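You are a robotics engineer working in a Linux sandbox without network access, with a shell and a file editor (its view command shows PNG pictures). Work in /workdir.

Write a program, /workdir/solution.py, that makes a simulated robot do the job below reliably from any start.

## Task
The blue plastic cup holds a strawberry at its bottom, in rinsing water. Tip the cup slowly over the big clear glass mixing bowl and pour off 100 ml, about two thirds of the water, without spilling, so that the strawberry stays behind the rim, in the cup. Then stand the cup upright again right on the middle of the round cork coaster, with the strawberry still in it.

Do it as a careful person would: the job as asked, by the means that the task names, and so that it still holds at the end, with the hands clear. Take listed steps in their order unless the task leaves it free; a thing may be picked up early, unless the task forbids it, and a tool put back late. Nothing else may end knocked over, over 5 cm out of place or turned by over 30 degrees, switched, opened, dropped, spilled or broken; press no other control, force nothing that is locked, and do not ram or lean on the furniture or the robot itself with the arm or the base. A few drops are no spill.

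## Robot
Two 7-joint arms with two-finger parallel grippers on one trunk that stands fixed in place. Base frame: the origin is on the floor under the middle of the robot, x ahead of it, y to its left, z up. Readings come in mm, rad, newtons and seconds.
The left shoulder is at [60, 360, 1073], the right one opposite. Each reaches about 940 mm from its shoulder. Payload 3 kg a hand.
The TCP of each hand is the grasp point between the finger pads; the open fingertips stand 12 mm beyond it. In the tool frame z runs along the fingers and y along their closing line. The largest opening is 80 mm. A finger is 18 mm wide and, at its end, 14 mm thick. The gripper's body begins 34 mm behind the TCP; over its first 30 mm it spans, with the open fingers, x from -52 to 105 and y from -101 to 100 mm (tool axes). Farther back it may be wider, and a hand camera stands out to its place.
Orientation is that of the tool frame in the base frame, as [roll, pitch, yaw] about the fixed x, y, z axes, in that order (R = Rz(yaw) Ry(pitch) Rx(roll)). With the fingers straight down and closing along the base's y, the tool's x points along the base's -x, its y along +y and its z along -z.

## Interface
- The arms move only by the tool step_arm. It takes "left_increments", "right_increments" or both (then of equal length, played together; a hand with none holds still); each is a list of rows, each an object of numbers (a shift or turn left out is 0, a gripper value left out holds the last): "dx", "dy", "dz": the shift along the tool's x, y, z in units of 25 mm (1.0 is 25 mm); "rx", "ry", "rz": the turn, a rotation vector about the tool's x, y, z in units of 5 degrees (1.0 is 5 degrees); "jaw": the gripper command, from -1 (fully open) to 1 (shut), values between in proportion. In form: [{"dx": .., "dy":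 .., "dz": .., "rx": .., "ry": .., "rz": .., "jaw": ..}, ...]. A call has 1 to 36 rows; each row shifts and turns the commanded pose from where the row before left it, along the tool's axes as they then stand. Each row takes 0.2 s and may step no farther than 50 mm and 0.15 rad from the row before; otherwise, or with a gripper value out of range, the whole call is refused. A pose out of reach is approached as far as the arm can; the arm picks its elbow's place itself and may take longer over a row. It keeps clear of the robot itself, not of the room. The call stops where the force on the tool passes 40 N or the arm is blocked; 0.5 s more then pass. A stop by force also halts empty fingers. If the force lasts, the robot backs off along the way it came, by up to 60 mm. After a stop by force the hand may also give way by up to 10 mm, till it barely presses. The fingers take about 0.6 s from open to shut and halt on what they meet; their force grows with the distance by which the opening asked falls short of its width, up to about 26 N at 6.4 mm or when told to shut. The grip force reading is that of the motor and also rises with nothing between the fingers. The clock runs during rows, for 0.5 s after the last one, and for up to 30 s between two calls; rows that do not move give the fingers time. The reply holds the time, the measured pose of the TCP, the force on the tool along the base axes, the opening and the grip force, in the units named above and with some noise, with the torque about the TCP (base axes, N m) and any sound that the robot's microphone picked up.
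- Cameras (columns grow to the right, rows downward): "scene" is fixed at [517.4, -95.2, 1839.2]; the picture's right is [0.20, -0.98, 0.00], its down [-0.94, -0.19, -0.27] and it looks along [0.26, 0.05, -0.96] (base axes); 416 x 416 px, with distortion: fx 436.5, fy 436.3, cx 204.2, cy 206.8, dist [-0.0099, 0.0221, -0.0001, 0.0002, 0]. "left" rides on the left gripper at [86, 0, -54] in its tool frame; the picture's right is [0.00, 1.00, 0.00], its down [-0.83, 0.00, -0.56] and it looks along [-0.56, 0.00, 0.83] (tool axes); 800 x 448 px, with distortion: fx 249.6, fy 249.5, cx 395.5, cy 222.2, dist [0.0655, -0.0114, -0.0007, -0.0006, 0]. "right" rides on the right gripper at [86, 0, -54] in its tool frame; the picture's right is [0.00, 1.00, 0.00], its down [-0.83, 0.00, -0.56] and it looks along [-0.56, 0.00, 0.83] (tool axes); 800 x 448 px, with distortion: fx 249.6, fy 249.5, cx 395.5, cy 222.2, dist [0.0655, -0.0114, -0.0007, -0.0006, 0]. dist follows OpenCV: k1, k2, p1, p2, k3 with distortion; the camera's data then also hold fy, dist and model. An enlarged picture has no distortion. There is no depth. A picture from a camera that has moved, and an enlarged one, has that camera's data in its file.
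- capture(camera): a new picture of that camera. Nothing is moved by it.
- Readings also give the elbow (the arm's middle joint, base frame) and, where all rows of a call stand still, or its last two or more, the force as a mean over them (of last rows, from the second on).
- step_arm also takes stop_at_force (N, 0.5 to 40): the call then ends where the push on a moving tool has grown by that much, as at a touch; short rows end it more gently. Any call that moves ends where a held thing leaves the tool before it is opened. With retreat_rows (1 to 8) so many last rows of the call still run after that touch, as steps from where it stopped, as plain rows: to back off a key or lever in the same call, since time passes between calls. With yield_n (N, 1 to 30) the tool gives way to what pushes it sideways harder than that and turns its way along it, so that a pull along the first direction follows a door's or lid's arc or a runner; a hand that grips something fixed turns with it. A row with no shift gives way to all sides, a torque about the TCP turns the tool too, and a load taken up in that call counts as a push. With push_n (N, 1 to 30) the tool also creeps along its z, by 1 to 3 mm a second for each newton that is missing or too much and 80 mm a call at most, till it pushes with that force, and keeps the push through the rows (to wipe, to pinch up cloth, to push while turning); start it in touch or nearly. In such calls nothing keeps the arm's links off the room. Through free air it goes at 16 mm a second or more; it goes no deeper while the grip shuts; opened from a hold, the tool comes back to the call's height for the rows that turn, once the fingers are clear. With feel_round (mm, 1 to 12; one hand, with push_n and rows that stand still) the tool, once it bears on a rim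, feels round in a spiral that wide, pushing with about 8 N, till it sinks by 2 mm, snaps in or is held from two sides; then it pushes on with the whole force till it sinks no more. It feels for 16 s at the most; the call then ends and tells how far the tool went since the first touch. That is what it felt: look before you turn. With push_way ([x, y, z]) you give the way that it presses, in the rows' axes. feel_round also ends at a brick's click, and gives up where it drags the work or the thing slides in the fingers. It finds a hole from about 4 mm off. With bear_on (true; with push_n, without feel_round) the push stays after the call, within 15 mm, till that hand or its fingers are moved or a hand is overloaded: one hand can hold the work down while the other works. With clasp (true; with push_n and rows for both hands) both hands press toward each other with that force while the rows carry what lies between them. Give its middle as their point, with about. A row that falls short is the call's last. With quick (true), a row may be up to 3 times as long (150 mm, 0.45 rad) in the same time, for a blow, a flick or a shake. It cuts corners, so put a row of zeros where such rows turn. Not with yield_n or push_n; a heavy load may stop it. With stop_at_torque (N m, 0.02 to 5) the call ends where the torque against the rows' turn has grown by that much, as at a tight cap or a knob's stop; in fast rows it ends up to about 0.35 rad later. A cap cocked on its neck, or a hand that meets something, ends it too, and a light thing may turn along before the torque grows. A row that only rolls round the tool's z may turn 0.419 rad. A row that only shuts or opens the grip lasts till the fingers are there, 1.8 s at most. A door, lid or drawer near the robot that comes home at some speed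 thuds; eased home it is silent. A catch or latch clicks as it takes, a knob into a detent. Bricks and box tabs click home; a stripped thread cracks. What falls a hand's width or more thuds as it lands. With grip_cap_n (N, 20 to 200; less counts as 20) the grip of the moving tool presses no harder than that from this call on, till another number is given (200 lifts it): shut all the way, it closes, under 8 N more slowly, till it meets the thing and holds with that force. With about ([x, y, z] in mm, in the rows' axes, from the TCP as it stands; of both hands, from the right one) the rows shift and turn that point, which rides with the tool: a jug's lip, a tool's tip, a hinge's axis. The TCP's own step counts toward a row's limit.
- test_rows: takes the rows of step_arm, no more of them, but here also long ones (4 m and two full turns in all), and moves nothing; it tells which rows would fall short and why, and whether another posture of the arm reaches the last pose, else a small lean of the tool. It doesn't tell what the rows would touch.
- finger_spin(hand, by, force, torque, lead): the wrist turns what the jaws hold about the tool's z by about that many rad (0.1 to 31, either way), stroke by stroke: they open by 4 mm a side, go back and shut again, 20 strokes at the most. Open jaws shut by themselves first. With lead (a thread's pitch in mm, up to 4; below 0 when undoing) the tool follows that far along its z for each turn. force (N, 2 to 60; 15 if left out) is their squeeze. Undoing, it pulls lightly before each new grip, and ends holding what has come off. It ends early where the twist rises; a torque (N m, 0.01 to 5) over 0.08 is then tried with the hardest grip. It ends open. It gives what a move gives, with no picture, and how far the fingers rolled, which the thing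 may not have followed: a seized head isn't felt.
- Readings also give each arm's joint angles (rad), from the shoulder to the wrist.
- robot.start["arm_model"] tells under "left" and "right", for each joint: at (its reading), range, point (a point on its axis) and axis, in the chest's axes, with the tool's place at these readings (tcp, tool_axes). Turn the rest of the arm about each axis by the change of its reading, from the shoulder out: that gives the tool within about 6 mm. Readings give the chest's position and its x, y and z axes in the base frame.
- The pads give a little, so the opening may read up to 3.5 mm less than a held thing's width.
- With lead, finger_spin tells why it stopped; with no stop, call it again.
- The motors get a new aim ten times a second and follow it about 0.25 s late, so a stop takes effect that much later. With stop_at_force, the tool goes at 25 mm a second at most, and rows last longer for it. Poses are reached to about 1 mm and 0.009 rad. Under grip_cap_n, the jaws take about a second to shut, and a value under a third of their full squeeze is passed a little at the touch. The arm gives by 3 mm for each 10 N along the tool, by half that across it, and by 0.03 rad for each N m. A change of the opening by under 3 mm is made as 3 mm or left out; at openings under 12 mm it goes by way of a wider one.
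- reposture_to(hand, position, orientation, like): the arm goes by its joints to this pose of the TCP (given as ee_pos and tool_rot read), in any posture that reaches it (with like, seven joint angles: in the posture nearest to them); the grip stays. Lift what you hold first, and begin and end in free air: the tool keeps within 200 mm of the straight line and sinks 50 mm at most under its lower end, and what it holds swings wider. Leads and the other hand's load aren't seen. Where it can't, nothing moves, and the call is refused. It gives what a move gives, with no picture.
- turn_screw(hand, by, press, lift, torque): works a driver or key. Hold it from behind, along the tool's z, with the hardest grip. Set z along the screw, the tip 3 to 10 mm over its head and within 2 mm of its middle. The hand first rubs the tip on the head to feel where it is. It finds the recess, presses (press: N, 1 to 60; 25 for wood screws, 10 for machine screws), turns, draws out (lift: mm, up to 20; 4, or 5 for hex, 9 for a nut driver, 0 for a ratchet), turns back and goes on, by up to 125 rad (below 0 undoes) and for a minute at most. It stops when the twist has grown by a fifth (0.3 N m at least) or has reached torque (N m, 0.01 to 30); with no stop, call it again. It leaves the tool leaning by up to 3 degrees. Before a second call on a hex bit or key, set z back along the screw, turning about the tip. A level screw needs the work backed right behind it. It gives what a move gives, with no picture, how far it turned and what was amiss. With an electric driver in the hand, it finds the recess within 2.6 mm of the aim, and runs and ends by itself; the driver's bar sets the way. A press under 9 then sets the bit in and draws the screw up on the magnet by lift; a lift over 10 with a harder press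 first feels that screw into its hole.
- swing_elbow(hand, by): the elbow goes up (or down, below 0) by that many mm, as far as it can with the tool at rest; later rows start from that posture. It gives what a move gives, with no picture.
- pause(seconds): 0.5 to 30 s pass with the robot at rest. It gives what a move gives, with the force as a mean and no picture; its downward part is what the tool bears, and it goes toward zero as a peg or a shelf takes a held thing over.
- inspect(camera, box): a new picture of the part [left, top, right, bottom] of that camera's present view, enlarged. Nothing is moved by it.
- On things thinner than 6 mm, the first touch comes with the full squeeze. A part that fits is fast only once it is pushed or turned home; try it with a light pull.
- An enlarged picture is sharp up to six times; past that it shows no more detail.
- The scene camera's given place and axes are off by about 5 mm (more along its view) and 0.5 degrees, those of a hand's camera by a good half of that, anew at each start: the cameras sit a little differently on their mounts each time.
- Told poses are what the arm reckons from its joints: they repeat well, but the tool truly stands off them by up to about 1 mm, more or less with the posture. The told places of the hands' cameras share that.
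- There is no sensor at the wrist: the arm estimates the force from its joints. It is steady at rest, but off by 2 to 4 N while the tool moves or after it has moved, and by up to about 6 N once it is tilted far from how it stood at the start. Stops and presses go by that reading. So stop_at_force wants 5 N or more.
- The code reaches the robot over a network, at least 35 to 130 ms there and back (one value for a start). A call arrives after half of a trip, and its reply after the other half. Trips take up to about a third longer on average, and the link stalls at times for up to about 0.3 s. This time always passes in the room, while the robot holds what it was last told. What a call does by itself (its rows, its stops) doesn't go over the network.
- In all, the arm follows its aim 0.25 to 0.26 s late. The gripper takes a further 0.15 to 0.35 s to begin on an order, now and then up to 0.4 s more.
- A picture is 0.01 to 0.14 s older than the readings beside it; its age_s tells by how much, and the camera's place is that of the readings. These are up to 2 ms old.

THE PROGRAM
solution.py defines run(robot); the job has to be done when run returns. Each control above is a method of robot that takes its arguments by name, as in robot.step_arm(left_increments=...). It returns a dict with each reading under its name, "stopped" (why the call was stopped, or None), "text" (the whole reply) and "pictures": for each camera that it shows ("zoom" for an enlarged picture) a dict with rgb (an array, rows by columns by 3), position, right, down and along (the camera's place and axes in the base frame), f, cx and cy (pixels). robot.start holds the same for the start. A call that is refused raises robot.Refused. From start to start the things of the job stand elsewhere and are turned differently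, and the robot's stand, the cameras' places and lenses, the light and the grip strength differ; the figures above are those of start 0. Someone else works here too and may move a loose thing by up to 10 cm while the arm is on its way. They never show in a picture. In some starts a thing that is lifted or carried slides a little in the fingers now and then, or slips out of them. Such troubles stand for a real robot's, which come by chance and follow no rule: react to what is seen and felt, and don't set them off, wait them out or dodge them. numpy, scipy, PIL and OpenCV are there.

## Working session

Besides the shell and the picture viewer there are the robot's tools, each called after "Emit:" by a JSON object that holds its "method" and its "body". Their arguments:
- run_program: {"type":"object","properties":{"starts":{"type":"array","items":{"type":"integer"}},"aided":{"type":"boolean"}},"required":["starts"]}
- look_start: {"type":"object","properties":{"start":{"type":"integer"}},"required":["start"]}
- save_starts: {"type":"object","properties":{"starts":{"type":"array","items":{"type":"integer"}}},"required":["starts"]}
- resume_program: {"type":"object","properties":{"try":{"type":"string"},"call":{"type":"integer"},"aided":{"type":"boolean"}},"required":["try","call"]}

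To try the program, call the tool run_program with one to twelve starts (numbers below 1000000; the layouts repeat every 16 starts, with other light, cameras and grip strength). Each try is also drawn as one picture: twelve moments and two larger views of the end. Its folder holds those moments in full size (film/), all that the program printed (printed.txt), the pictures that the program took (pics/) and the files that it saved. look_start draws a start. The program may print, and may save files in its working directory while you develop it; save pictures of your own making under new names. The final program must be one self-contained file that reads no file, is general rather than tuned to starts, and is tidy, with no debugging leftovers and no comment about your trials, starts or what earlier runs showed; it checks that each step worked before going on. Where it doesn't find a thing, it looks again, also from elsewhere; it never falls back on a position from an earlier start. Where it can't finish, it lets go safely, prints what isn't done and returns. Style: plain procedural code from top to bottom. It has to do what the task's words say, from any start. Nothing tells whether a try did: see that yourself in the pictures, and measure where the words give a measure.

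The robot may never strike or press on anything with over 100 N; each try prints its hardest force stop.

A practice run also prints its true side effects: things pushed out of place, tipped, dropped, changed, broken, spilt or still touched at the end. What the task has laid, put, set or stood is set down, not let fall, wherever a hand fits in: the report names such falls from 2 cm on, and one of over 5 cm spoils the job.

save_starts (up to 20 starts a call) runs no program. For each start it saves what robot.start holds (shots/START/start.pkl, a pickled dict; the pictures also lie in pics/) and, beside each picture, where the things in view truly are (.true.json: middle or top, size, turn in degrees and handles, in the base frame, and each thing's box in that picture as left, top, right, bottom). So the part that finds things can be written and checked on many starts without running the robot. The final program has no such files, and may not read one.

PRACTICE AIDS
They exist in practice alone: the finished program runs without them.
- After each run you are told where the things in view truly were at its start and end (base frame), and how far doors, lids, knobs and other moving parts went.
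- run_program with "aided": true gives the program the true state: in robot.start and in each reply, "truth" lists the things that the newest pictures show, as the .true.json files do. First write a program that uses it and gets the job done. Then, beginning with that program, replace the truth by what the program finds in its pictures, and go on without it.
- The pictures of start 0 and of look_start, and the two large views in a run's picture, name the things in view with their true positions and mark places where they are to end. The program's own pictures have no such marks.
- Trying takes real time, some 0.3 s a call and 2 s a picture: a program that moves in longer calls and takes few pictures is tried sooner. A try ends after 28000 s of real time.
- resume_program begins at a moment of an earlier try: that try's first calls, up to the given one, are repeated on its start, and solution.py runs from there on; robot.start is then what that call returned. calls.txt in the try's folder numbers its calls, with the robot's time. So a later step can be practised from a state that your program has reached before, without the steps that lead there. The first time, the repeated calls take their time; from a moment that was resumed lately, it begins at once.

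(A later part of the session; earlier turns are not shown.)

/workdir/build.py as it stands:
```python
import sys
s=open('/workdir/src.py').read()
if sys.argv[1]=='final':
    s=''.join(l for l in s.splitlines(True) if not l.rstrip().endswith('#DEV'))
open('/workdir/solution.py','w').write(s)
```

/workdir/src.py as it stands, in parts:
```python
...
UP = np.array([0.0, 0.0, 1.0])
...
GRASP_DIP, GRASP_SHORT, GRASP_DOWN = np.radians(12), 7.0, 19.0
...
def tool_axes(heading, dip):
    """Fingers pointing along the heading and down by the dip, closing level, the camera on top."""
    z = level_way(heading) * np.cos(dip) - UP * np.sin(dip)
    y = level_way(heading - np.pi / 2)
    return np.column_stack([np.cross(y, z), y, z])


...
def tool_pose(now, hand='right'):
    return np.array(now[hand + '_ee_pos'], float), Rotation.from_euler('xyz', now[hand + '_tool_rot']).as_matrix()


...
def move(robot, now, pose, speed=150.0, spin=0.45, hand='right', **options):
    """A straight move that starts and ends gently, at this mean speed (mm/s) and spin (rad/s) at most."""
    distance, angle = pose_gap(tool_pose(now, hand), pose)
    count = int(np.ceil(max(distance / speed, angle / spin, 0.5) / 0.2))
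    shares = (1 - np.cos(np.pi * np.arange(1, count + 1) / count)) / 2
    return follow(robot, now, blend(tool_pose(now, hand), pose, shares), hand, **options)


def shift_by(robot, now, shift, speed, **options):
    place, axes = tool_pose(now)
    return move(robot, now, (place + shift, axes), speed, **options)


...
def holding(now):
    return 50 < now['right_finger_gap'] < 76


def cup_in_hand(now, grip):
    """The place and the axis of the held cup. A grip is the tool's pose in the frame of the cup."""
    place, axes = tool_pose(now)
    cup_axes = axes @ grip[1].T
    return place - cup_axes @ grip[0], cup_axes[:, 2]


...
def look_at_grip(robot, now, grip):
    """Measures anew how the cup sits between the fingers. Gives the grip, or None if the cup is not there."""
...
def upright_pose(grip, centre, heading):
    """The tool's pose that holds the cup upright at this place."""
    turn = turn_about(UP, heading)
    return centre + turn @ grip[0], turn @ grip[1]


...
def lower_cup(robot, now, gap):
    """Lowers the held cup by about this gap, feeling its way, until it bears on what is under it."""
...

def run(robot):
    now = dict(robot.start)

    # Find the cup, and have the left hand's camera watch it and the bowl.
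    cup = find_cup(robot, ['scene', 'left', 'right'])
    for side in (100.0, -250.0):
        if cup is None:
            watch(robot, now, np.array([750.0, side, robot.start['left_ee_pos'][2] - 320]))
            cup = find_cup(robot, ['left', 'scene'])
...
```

View /workdir/m.png

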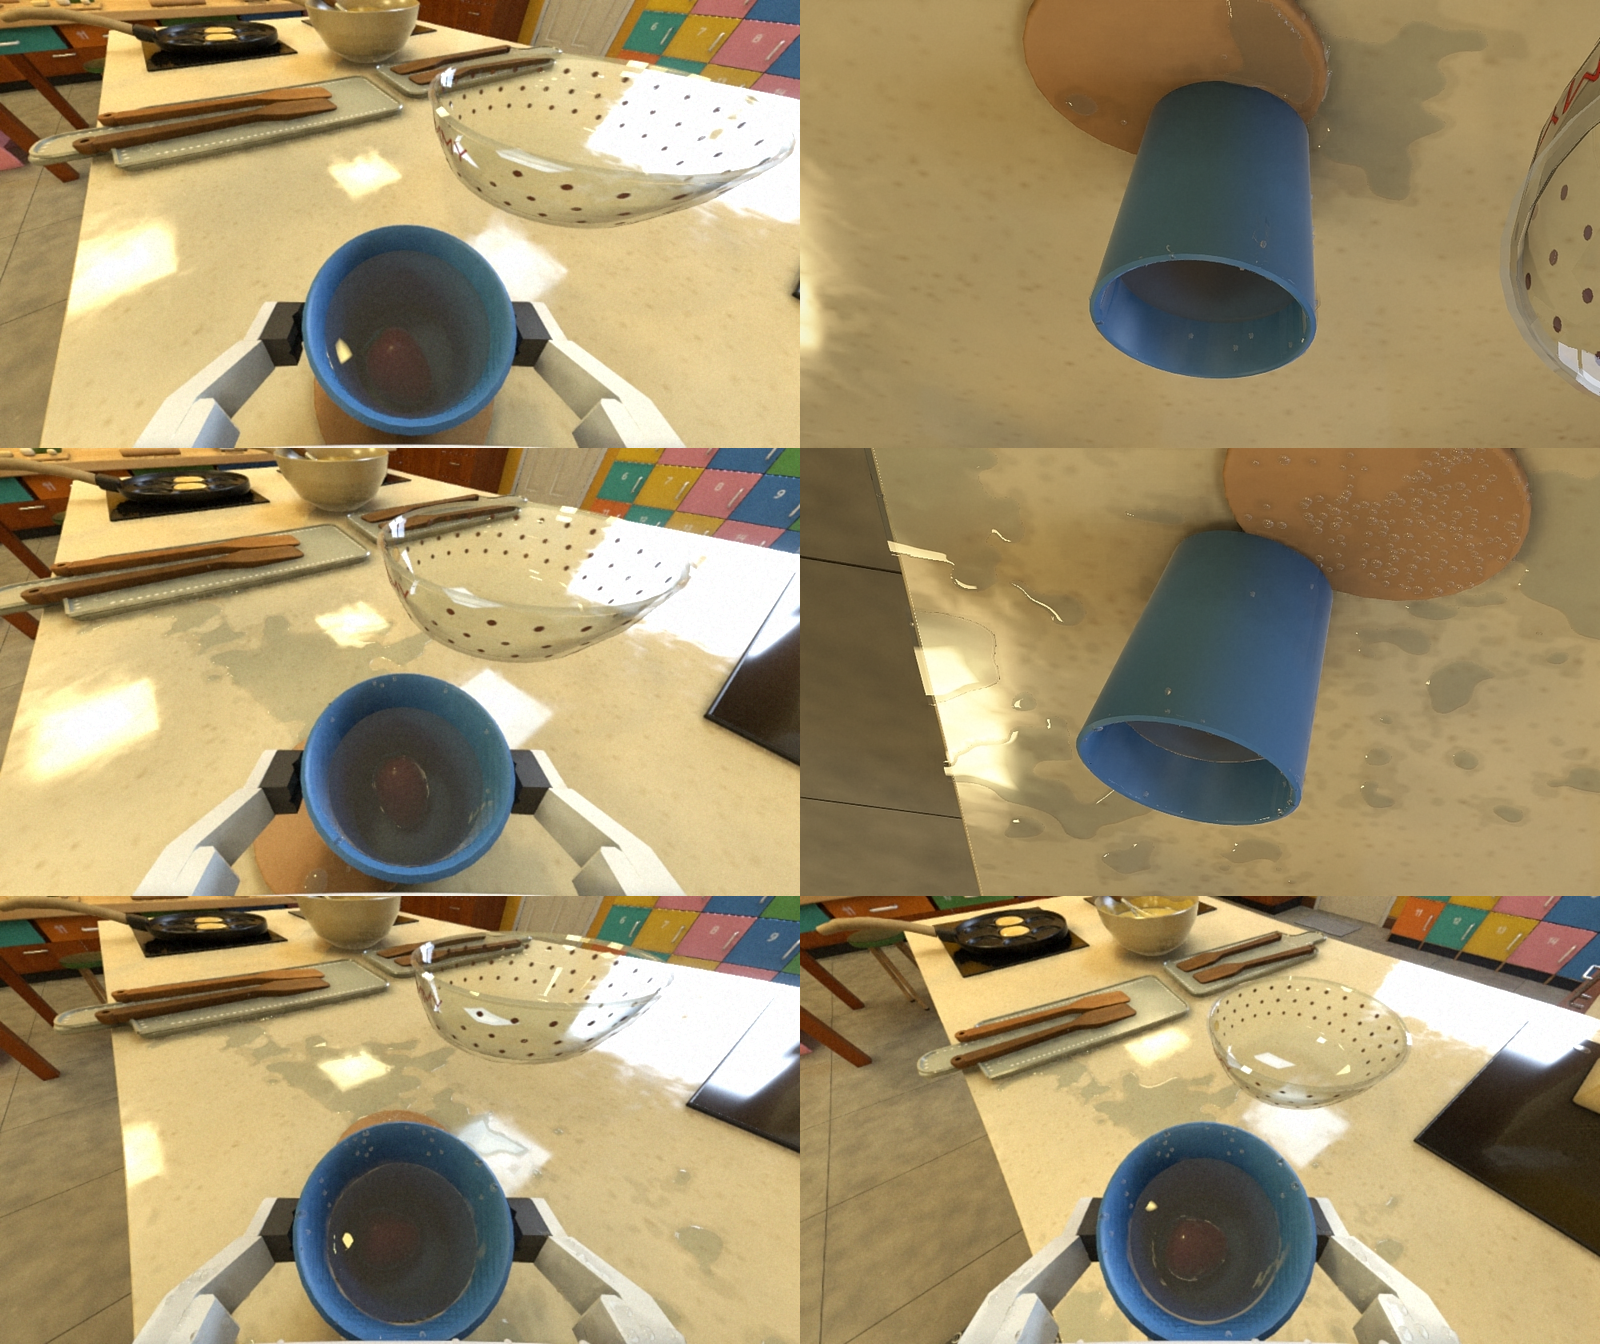

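```bash
cd /workdir && cat > mkexp.py <<'EOF'
import sys
s=open('/workdir/src.py').read()
s=s[:s.index('def run(robot):')]+open(sys.argv[1]).read()
open('/workdir/solution.py','w').write(s)
EOF
cat > e1.py <<'EOF'
def run(robot):
    now = dict(robot.start)
    grip = np.array([-7.7, 4.8, -14.1]), tool_axes(0.0, GRASP_DIP)
    now.update(robot.pause(seconds=0.5))
    grip = look_at_grip(robot, now, grip)
    now.update(robot.step_arm(right_increments=[{'jaw': 1.0}], grip_cap_n=30))
    print('shut', now['right_finger_gap'], now['right_gripper_force'])
    grip = look_at_grip(robot, now, grip) or grip
    for k in range(6):
        shift_by(robot, now, (4 if k < 2 else 25) * UP, 50)
        grip = look_at_grip(robot, now, grip) or grip
        if not holding(now): break
EOF
python3 mkexp.py e1.py
```

```text
(no output)
```

Emit:
{"method": "resume_program", "body": {"try": "009_start4", "call": 17, "aided": true}}

```text
start 4: the program ran to its end; ended at 27 s after 15 calls; force stops 0; side effects: spilled 16 ml or g; something was spilt; picture: runs/010_start4/film.png
truly, at the start (base frame, mm): plastic cup middle [700.0, -140.0, 895.0], turned 180.0 degrees; glass mixing bowl middle [915.0, -76.0, 894.0], turned -116.0 degrees; wooden spatula middle [682.0, 224.0, 864.0], turned -4.0 degrees; wooden spatula middle [698.0, 280.0, 864.0], turned -8.0 degrees; utensil tray middle [710.0, 246.0, 854.0], turned -6.0 degrees
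truly, at the end (base frame, mm): plastic cup middle [681.0, -123.0, 895.0], turned 162.0 degrees; glass mixing bowl middle [915.0, -76.0, 894.0], turned -116.0 degrees; cork coaster middle [700.0, -140.0, 853.0], turned 180.0 degrees; wooden spatula middle [682.0, 224.0, 864.0], turned -4.0 degrees; utensil tray middle [710.0, 246.0, 854.0], turned -6.0 degrees; wooden spatula middle [698.0, 280.0, 864.0], turned -8.0 degrees; table card stand middle [625.0, -540.0, 891.0], turned 140.0 degrees
truly, parts that move: top mould drawer slides from 0 (shut) to 240 (open) mm: 0 at the start, 0 to 0 on the way, 0 at the end
   grip [ -7.8   4.3 -14. ] [ 0.3  0.1 -0.1] 0.99 lean 0.4
shut 68.2 22.8
   grip [ -8.1   3.2 -14. ] [ 0.5  0.1 -0.1] 1.0 lean 0.5
  t 20.3 right [ 695.  -146.   920.9] [-0.2 -0.1 -0.9] [0.098, 0.485, 0.079, 2.066, 2.138, 0.955, 0.478] 68.2 [0.3, -0.6, -2.3] None []
   grip [ -7.9   3.2 -14.6] [ 0.4 -0.  -0.1] 1.0 lean 0.5
  t 21.6 right [ 695.4 -146.   925.5] [0.4 0.  0.6] [0.098, 0.476, 0.079, 2.068, 2.135, 0.949, 0.485] 68.2 [0.1, -1.0, -2.8] None []
   grip [ -7.9   2.9 -14. ] [ 0.4 -0.  -0.1] 1.0 lean 0.5
  t 22.9 right [ 695.4 -146.1  951.2] [ 0.  -0.1  0.7] [0.099, 0.421, 0.084, 2.08, 2.114, 0.925, 0.529] 68.2 [-0.5, -0.5, -3.4] None []
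   grip [ -7.9   3.2 -13.7] [ 0.4 -0.1 -0.1] 1.0 lean 0.6
  t 24.3 right [ 695.4 -146.3  975.2] [ 0.  -0.2 -1. ] [0.099, 0.372, 0.087, 2.091, 2.093, 0.904, 0.572] 68.2 [2.2, 0.4, -1.1] None []
   grip [ -7.9   2.9 -14.3] [ 0.4  0.  -0.1] 1.0 lean 0.5
  t 25.6 right [ 695.1 -146.2 1000.6] [-0.3  0.1  0.4] [0.099, 0.321, 0.091, 2.096, 2.068, 0.881, 0.62] 68.2 [-0.2, -1.5, -1.1] None []
   grip [ -8.    3.3 -14. ] [ 0.4 -0.  -0.1] 1.0 lean 0.6
  t 26.8 right [ 695.2 -146.  1025.9] [0.1 0.2 0.3] [0.101, 0.274, 0.093, 2.098, 2.042, 0.86, 0.672] 48.6 [1.0, -1.6, -0.2] stopped in row 3 (right hand): the held thing left the tool; the commanded pose is now the measured one []
```

```bash
cd /workdir && cat > e1.py <<'EOF'
def run(robot):
    now = dict(robot.start)
    grip = np.array([-7.7, 4.8, -14.1]), tool_axes(0.0, GRASP_DIP)
    now.update(robot.pause(seconds=0.5))
    grip = look_at_grip(robot, now, grip)
    cup = cup_in_hand(now, grip)[0]
    heading = np.arctan2(*tool_pose(now)[1][1::-1, 2])
    grip = np.array([-3.6, 3.3, -20.0]), tool_axes(0.0, np.radians(4))
    move(robot, now, upright_pose(grip, cup, heading), 10, 0.1)
    grip = look_at_grip(robot, now, grip)
    now.update(robot.step_arm(right_increments=[{'jaw': 1.0}], grip_cap_n=200))
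    print('shut', now['right_finger_gap'], now['right_gripper_force'])
    grip = look_at_grip(robot, now, grip) or grip
    shift_by(robot, now, 110 * UP, 50)
    print(now['text'])
    grip = look_at_grip(robot, now, grip) or grip
    if holding(now):
        shift_by(robot, now, np.array([100.0, 0, 0]), 50)
        grip = look_at_grip(robot, now, grip) or grip
EOF
python3 mkexp.py e1.py
```

```text
(no output)
```

Emit:
{"method": "resume_program", "body": {"try": "009_start4", "call": 17, "aided": true}}

```text
start 4: the program ran to its end; ended at 27 s after 10 calls; force stops 0; side effects: cup is still touched; picture: runs/011_start4/film.png
truly, at the start (base frame, mm): plastic cup middle [700.0, -140.0, 895.0], turned 180.0 degrees; glass mixing bowl middle [915.0, -76.0, 894.0], turned -116.0 degrees; wooden spatula middle [682.0, 224.0, 864.0], turned -4.0 degrees; wooden spatula middle [698.0, 280.0, 864.0], turned -8.0 degrees; utensil tray middle [710.0, 246.0, 854.0], turned -6.0 degrees
truly, at the end (base frame, mm): plastic cup middle [800.0, -140.0, 1004.0], turned 180.0 degrees; glass mixing bowl middle [915.0, -76.0, 894.0], turned -116.0 degrees; cork coaster middle [700.0, -140.0, 853.0], turned 180.0 degrees; wooden spatula middle [682.0, 224.0, 864.0], turned -4.0 degrees; utensil tray middle [710.0, 246.0, 854.0], turned -6.0 degrees; wooden spatula middle [698.0, 280.0, 864.0], turned -8.0 degrees
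truly, parts that move: top mould drawer slides from 0 (shut) to 240 (open) mm: 0 at the start, 0 to 0 on the way, 0 at the end
   grip [ -7.7   4.3 -13.8] [ 0.3  0.1 -0.1] 1.0 lean 0.4
  t 19.5 right [ 698.7 -142.2  910.8] [ 0.4  0.8 -1. ] [0.058, 0.562, 0.093, 2.058, 2.206, 1.126, 0.386] 80.0 [-0.1, -0.8, -0.6] None []
   grip [ -3.3   3.5 -21.3] [ 0.3 -8.6 -0. ] 0.92 lean 0.6
shut 67.5 22.8
   grip [ -3.5   3.6 -19.5] [ 0.3 -8.1 -0. ] 0.91 lean 0.3
  t 24.0 right [ 698.4 -142.5 1021.1] [-0.3 -0.2 -1.1] [0.056, 0.323, 0.113, 2.108, 2.154, 1.018, 0.555] 67.5 [0.4, -0.1, -3.7] None []
time_s: 24.0
left_ee_pos: [730.6, 134.4, 1172.6]
left_tool_rot: [-3.14, 0.353, 1.836]
left_contact_force: [0.6, -0.4, 0.8]
left_ft_torque: [0.07, 0.0, 0.05]
left_finger_gap: 80.0
left_gripper_force: 0.0
left_joint angles: [0.134, 0.374, 0.145, 1.37, 0.265, 1.232, -1.108]
left_elbow: [248.0, 321.9, 1337.0]
right_ee_pos: [698.4, -142.5, 1021.1]
right_tool_rot: [-3.134, -1.504, 0.954]
right_contact_force: [0.4, -0.1, -3.7]
right_ft_torque: [0.51, 0.27, -0.11]
right_finger_gap: 67.5
right_gripper_force: 22.8
right_joint angles: [0.056, 0.323, 0.113, 2.108, 2.154, 1.018, 0.555]
right_elbow: [236.9, -341.1, 1347.1]
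right joints allow a turn about the tool's z of: [1.571, -4.189]
chest position: [-0.1, 0.1, 1073.0]
chest axes: [[1.0, 0.0, 0.0], [0.0, 1.0, 0.0], [0.0, 0.0, 1.0]]
   grip [ -3.3   3.4 -19.5] [ 0.2 -8.6 -0. ] 0.94 lean 0.4
  t 26.8 right [ 798.4 -142.6 1021.1] [ 0.  -0.1  0. ] [0.068, 0.572, 0.094, 1.724, 2.053, 0.948, 0.698] 67.5 [-0.7, -0.6, -1.9] None []
   grip [ -3.6   3.3 -19.6] [ 0.2 -8.5 -0. ] 0.96 lean 0.4
```

```bash
cd /workdir && cat > e1.tpl <<'EOF'
def run(robot):
    now = dict(robot.start)
    grip = np.array([-7.7, 4.8, -14.1]), tool_axes(0.0, GRASP_DIP)
    now.update(robot.pause(seconds=0.5))
    grip = look_at_grip(robot, now, grip)
    cup = cup_in_hand(now, grip)[0]
    heading = np.arctan2(*tool_pose(now)[1][1::-1, 2])
    grip = np.array([@X, 3.3, @Z]), tool_axes(0.0, np.radians(@D))
    move(robot, now, upright_pose(grip, cup, heading), 10, 0.1)
    grip = look_at_grip(robot, now, grip)
    now.update(robot.step_arm(right_increments=[{'jaw': 1.0}], grip_cap_n=@C))
    print('shut', now['right_finger_gap'], now['right_gripper_force'])
    grip = look_at_grip(robot, now, grip) or grip
    shift_by(robot, now, 110 * UP, 50)
    grip = look_at_grip(robot, now, grip) or grip
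    if holding(now):
        shift_by(robot, now, np.array([100.0, 0, 0]), 50)
        grip = look_at_grip(robot, now, grip) or grip
EOF
sed 's/@X/-7.9/;s/@Z/-14/;s/@D/12/;s/@C/200/' e1.tpl > e1.py; python3 mkexp.py e1.py
```

```text
(no output)
```

Emit:
{"method": "resume_program", "body": {"try": "009_start4", "call": 17, "aided": true}}

```text
start 4: the program ran to its end; ended at 26 s after 10 calls; force stops 0; side effects: cup is still touched; picture: runs/012_start4/film.png
truly, at the start (base frame, mm): plastic cup middle [700.0, -140.0, 895.0], turned 180.0 degrees; glass mixing bowl middle [915.0, -76.0, 894.0], turned -116.0 degrees; wooden spatula middle [682.0, 224.0, 864.0], turned -4.0 degrees; wooden spatula middle [698.0, 280.0, 864.0], turned -8.0 degrees; utensil tray middle [710.0, 246.0, 854.0], turned -6.0 degrees
truly, at the end (base frame, mm): plastic cup middle [800.0, -140.0, 1004.0], turned 180.0 degrees; glass mixing bowl middle [915.0, -76.0, 894.0], turned -116.0 degrees; cork coaster middle [700.0, -140.0, 853.0], turned 180.0 degrees; wooden spatula middle [682.0, 224.0, 864.0], turned -4.0 degrees; utensil tray middle [710.0, 246.0, 854.0], turned -6.0 degrees; wooden spatula middle [698.0, 280.0, 864.0], turned -8.0 degrees
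truly, parts that move: top mould drawer slides from 0 (shut) to 240 (open) mm: 0 at the start, 0 to 0 on the way, 0 at the end
   grip [ -7.7   4.3 -13.8] [ 0.3  0.1 -0.1] 1.0 lean 0.4
  t 18.5 right [ 696.2 -146.1  917. ] [ 0.3  0.4 -0.8] [0.096, 0.499, 0.079, 2.061, 2.142, 0.967, 0.471] 80.0 [0.4, -1.0, -0.3] None []
   grip [ -7.5   3.6 -14.8] [ 0.5 -0.3 -0.1] 0.98 lean 0.4
shut 68.3 23.2
   grip [ -7.5   3.6 -15. ] [ 0.4 -0.4 -0.1] 1.0 lean 0.4
  t 23.0 right [ 696.  -146.3 1026.9] [-0.2 -0.2 -0.1] [0.098, 0.276, 0.094, 2.096, 2.046, 0.867, 0.672] 68.3 [-0.6, -0.3, -3.8] None []
   grip [ -7.4   3.6 -14.7] [ 0.5 -0.5 -0.1] 0.99 lean 0.5
  t 25.7 right [ 795.8 -145.8 1026.2] [-0.2  0.5 -0.7] [0.103, 0.531, 0.075, 1.719, 1.92, 0.824, 0.826] 68.3 [-1.4, -1.2, -2.3] None []
   grip [ -7.4   3.5 -15. ] [ 0.4 -0.5 -0.1] 1.0 lean 0.4
```

```bash
cd /workdir && sed 's/@X/-3.6/;s/@Z/-14/;s/@D/4/;s/@C/30/' e1.tpl > e1.py; python3 mkexp.py e1.py
```

```text
(no output)
```

Emit:
{"method": "resume_program", "body": {"try": "009_start4", "call": 17, "aided": true}}

```text
start 4: the program ran to its end; ended at 23 s after 7 calls; force stops 0; side effects: none; picture: runs/013_start4/film.png
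truly, at the start (base frame, mm): plastic cup middle [700.0, -140.0, 895.0], turned 180.0 degrees; glass mixing bowl middle [915.0, -76.0, 894.0], turned -116.0 degrees; wooden spatula middle [682.0, 224.0, 864.0], turned -4.0 degrees; wooden spatula middle [698.0, 280.0, 864.0], turned -8.0 degrees; utensil tray middle [710.0, 246.0, 854.0], turned -6.0 degrees
truly, at the end (base frame, mm): plastic cup middle [705.0, -139.0, 895.0], turned 168.0 degrees; glass mixing bowl middle [915.0, -76.0, 894.0], turned -116.0 degrees; cork coaster middle [700.0, -140.0, 853.0], turned 180.0 degrees; wooden spatula middle [682.0, 224.0, 864.0], turned -4.0 degrees; utensil tray middle [710.0, 246.0, 854.0], turned -6.0 degrees; wooden spatula middle [698.0, 280.0, 864.0], turned -8.0 degrees; table card stand middle [625.0, -540.0, 891.0], turned 140.0 degrees; top mould drawer middle [688.0, 125.0, 636.0], slid to 0.0 (shut 0.0, open 240.0)
truly, parts that move: top mould drawer slides from 0 (shut) to 240 (open) mm: 0 at the start, 0 to 0 on the way, 0 at the end
   grip [ -7.7   4.3 -13.8] [ 0.3  0.1 -0.1] 1.0 lean 0.4
  t 19.5 right [ 698.3 -142.7  917.7] [-0.   0.3 -0.1] [0.058, 0.545, 0.094, 2.065, 2.203, 1.122, 0.394] 80.0 [0.0, -1.7, -0.7] None []
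   grip [ -4.    3.5 -14.3] [ 0.3 -8.5 -0. ] 0.9 lean 0.4
shut 68.6 23.2
   grip [ -4.    3.7 -14.2] [ 0.4 -8.3 -0.1] 0.92 lean 0.4
  t 22.7 right [ 698.1 -142.3  967.1] [ -0.1   0.3 -60.6] [0.058, 0.435, 0.105, 2.094, 2.187, 1.073, 0.464] 1.0 [-0.1, 1.6, -1.3] stopped in row 6 (right hand): the held thing left the tool; the commanded pose is now the measured one []
```

```bash
cd /workdir && sed 's/@X/-7.9/;s/@Z/-20/;s/@D/4/;s/@C/30/' e1.tpl > e1.py; python3 mkexp.py e1.py
```

```text
(no output)
```

Emit:
{"method": "resume_program", "body": {"try": "009_start4", "call": 17, "aided": true}}

```text
start 4: the program ran to its end; ended at 27 s after 10 calls; force stops 0; side effects: cup is still touched; picture: runs/014_start4/film.png
truly, at the start (base frame, mm): plastic cup middle [700.0, -140.0, 895.0], turned 180.0 degrees; glass mixing bowl middle [915.0, -76.0, 894.0], turned -116.0 degrees; wooden spatula middle [682.0, 224.0, 864.0], turned -4.0 degrees; wooden spatula middle [698.0, 280.0, 864.0], turned -8.0 degrees; utensil tray middle [710.0, 246.0, 854.0], turned -6.0 degrees
truly, at the end (base frame, mm): plastic cup middle [800.0, -140.0, 1005.0], turned 180.0 degrees; glass mixing bowl middle [915.0, -76.0, 894.0], turned -116.0 degrees; cork coaster middle [700.0, -140.0, 853.0], turned 180.0 degrees; wooden spatula middle [682.0, 224.0, 864.0], turned -4.0 degrees; utensil tray middle [710.0, 246.0, 854.0], turned -6.0 degrees; wooden spatula middle [698.0, 280.0, 864.0], turned -8.0 degrees
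truly, parts that move: top mould drawer slides from 0 (shut) to 240 (open) mm: 0 at the start, 0 to 0 on the way, 0 at the end
   grip [ -7.7   4.3 -13.8] [ 0.3  0.1 -0.1] 1.0 lean 0.4
  t 19.5 right [ 695.7 -146.1  911.6] [-0.2  0.4 -0.2] [0.054, 0.552, 0.091, 2.072, 2.203, 1.133, 0.379] 80.0 [0.0, -1.6, -0.4] None []
   grip [ -8.2   4.  -20.3] [-0.1 -8.7  0. ] 0.81 lean 0.6
shut 67.0 23.2
   grip [ -8.2   3.5 -20.5] [ 0.1 -8.4 -0. ] 0.83 lean 0.4
  t 24.0 right [ 695.5 -147.  1021.6] [-0.3 -0.8  0.1] [0.052, 0.314, 0.11, 2.122, 2.149, 1.023, 0.552] 67.0 [1.4, -0.1, -0.2] None []
   grip [ -8.4   3.3 -20. ] [-0.1 -8.4  0. ] 0.92 lean 0.3
  t 26.8 right [ 795.5 -146.5 1021.3] [ 0.   0.5 -0.3] [0.065, 0.56, 0.093, 1.74, 2.053, 0.955, 0.691] 67.0 [-0.8, -0.4, -2.2] None []
   grip [ -8.5   3.2 -20.2] [-0.1 -8.4  0. ] 0.95 lean 0.3
```

```bash
cd /workdir && cat > e2.tpl <<'EOF'
def run(robot):
    now = dict(robot.start)
    grip = np.array([-7.7, 4.8, -14.1]), tool_axes(0.0, GRASP_DIP)
    now.update(robot.pause(seconds=0.5))
    grip = look_at_grip(robot, now, grip)
    heading = np.arctan2(*tool_pose(now)[1][1::-1, 2])
    for k in range(@N):
        cup = cup_in_hand(now, grip)[0]
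        grip = np.array([@X, 3.3, @Z]), tool_axes(0.0, np.radians(@D))
        move(robot, now, upright_pose(grip, cup, heading), 10, 0.1)
        now.update(robot.step_arm(right_increments=[{'jaw': 1.0}], grip_cap_n=@C))
        print('shut', now['right_finger_gap'], now['right_gripper_force'])
        grip = look_at_grip(robot, now, grip) or grip
        for way in ([0, 0, 105], [150, 0, 0], [-150, 0, 0], [0, 0, -103]):
            shift_by(robot, now, np.array(way, float), 70)
            if not holding(now):
                return
        grip = look_at_grip(robot, now, grip) or grip
        lower_cup(robot, now, 2)
        now.update(robot.step_arm(right_increments=[{'jaw': -1.0}]))
        grip = look_at_grip(robot, now, grip) or grip
EOF
sed 's/@X/-4.0/;s/@Z/-20/;s/@D/4/;s/@C/200/;s/@N/5/' e2.tpl > e1.py; python3 mkexp.py e1.py
```

```text
(no output)
```

Emit:
{"method": "resume_program", "body": {"try": "009_start4", "call": 17, "aided": true}}

```text
start 4: the program ran to its end; ended at 39 s after 17 calls; force stops 0; side effects: none; picture: runs/015_start4/film.png
truly, at the start (base frame, mm): plastic cup middle [700.0, -140.0, 895.0], turned 180.0 degrees; glass mixing bowl middle [915.0, -76.0, 894.0], turned -116.0 degrees; wooden spatula middle [682.0, 224.0, 864.0], turned -4.0 degrees; wooden spatula middle [698.0, 280.0, 864.0], turned -8.0 degrees; utensil tray middle [710.0, 246.0, 854.0], turned -6.0 degrees
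truly, at the end (base frame, mm): plastic cup middle [701.0, -130.0, 895.0], turned 155.0 degrees; glass mixing bowl middle [915.0, -76.0, 894.0], turned -116.0 degrees; cork coaster middle [700.0, -140.0, 853.0], turned 180.0 degrees; wooden spatula middle [682.0, 224.0, 864.0], turned -4.0 degrees; utensil tray middle [710.0, 246.0, 854.0], turned -6.0 degrees; wooden spatula middle [698.0, 280.0, 864.0], turned -8.0 degrees; table card stand middle [625.0, -540.0, 891.0], turned 140.0 degrees
truly, parts that move: top mould drawer slides from 0 (shut) to 240 (open) mm: 0 at the start, 0 to 0 on the way, 0 at the end
   grip [ -7.7   4.3 -13.8] [ 0.3  0.1 -0.1] 1.0 lean 0.4
  t 19.5 right [ 698.4 -143.   910.9] [ 0.3  0.3 -0.9] [0.058, 0.56, 0.093, 2.058, 2.204, 1.127, 0.386] 80.0 [-0.2, -0.6, -0.4] None []
shut 67.3 23.5
   grip [ -3.8   3.5 -20.9] [ 0.3 -8.3 -0. ] 0.87 lean 0.3
  t 23.5 right [ 698.2 -143.6 1016.4] [-0.3 -0.6  0.4] [0.056, 0.332, 0.112, 2.11, 2.154, 1.023, 0.548] 67.2 [0.3, -0.8, -3.2] None []
  t 26.3 right [ 847.9 -143.4 1016.4] [-0.3  0.2  0. ] [0.08, 0.719, 0.079, 1.497, 1.991, 0.916, 0.791] 67.2 [-0.7, -1.4, -2.3] None []
  t 29.1 right [ 698.1 -143.5 1016.5] [ 0.2 -0.1  0.1] [0.058, 0.33, 0.11, 2.11, 2.155, 1.023, 0.548] 67.2 [0.5, -1.3, -1.2] None []
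  t 31.2 right [ 698.3 -143.9  913.1] [ 0.2 -0.4 -0.4] [0.044, 0.557, 0.105, 2.061, 2.199, 1.122, 0.386] 67.2 [0.1, -0.8, -0.7] None []
   grip [ -4.3   3.4 -20.8] [ 0.3 -8.4 -0. ] 0.9 lean 0.4
  t 32.9 right [ 698.4 -143.4  911.3] [ 0.1  0.5 13.2] [0.044, 0.56, 0.106, 2.058, 2.199, 1.124, 0.382] 67.3 [1.8, -0.3, 1.6] stopped in row 4 (right hand): the force on the tool changed by as much as was asked; the commanded pose now lies on the row's line, as far along as the tool got []
   grip [ -3.9   3.7 -20.7] [ 0.3 -8.6 -0. ] 0.91 lean 0.4
  t 35.4 right [ 698.3 -143.6  912.4] [-0.3 -0.1  0.5] [0.044, 0.559, 0.106, 2.059, 2.199, 1.124, 0.384] 80.0 [-0.2, -1.2, 0.9] None []
shut 67.5 22.6
   grip [ -4.1   3.5 -19.6] [ 0.3 -8.5 -0. ] 0.88 lean 0.4
  t 39.0 right [ 698.2 -143.1 1002.8] [ -0.1   0.5 -14.5] [0.042, 0.358, 0.126, 2.108, 2.166, 1.031, 0.522] 0.0 [-1.0, -1.2, -0.6] stopped in row 7 (right hand): the held thing left the tool; the commanded pose is now the measured one []
```

```bash
cd /workdir; cut -c1-220 runs/015_start4/printed.txt | sed 's/\[[^]]*,[^]]*,[^]]*,[^]]*,[^]]*,[^]]*,[^]]*\]//'
```

```text
   grip [ -7.7   4.3 -13.8] [ 0.3  0.1 -0.1] 1.0 lean 0.4
  t 19.5 right [ 698.4 -143.   910.9] [ 0.3  0.3 -0.9]  80.0 [-0.2, -0.6, -0.4] None []
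shut 67.3 23.5
   grip [ -3.8   3.5 -20.9] [ 0.3 -8.3 -0. ] 0.87 lean 0.3
  t 23.5 right [ 698.2 -143.6 1016.4] [-0.3 -0.6  0.4]  67.2 [0.3, -0.8, -3.2] None []
  t 26.3 right [ 847.9 -143.4 1016.4] [-0.3  0.2  0. ]  67.2 [-0.7, -1.4, -2.3] None []
  t 29.1 right [ 698.1 -143.5 1016.5] [ 0.2 -0.1  0.1]  67.2 [0.5, -1.3, -1.2] None []
  t 31.2 right [ 698.3 -143.9  913.1] [ 0.2 -0.4 -0.4]  67.2 [0.1, -0.8, -0.7] None []
   grip [ -4.3   3.4 -20.8] [ 0.3 -8.4 -0. ] 0.9 lean 0.4
  t 32.9 right [ 698.4 -143.4  911.3] [ 0.1  0.5 13.2]  67.3 [1.8, -0.3, 1.6] stopped in row 4 (right hand): the force on the tool changed by as much as was asked; the comm
   grip [ -3.9   3.7 -20.7] [ 0.3 -8.6 -0. ] 0.91 lean 0.4
  t 35.4 right [ 698.3 -143.6  912.4] [-0.3 -0.1  0.5]  80.0 [-0.2, -1.2, 0.9] None []
shut 67.5 22.6
   grip [ -4.1   3.5 -19.6] [ 0.3 -8.5 -0. ] 0.88 lean 0.4
  t 39.0 right [ 698.2 -143.1 1002.8] [ -0.1   0.5 -14.5]  0.0 [-1.0, -1.2, -0.6] stopped in row 7 (right hand): the held thing left the tool; the commanded pose is now th
```

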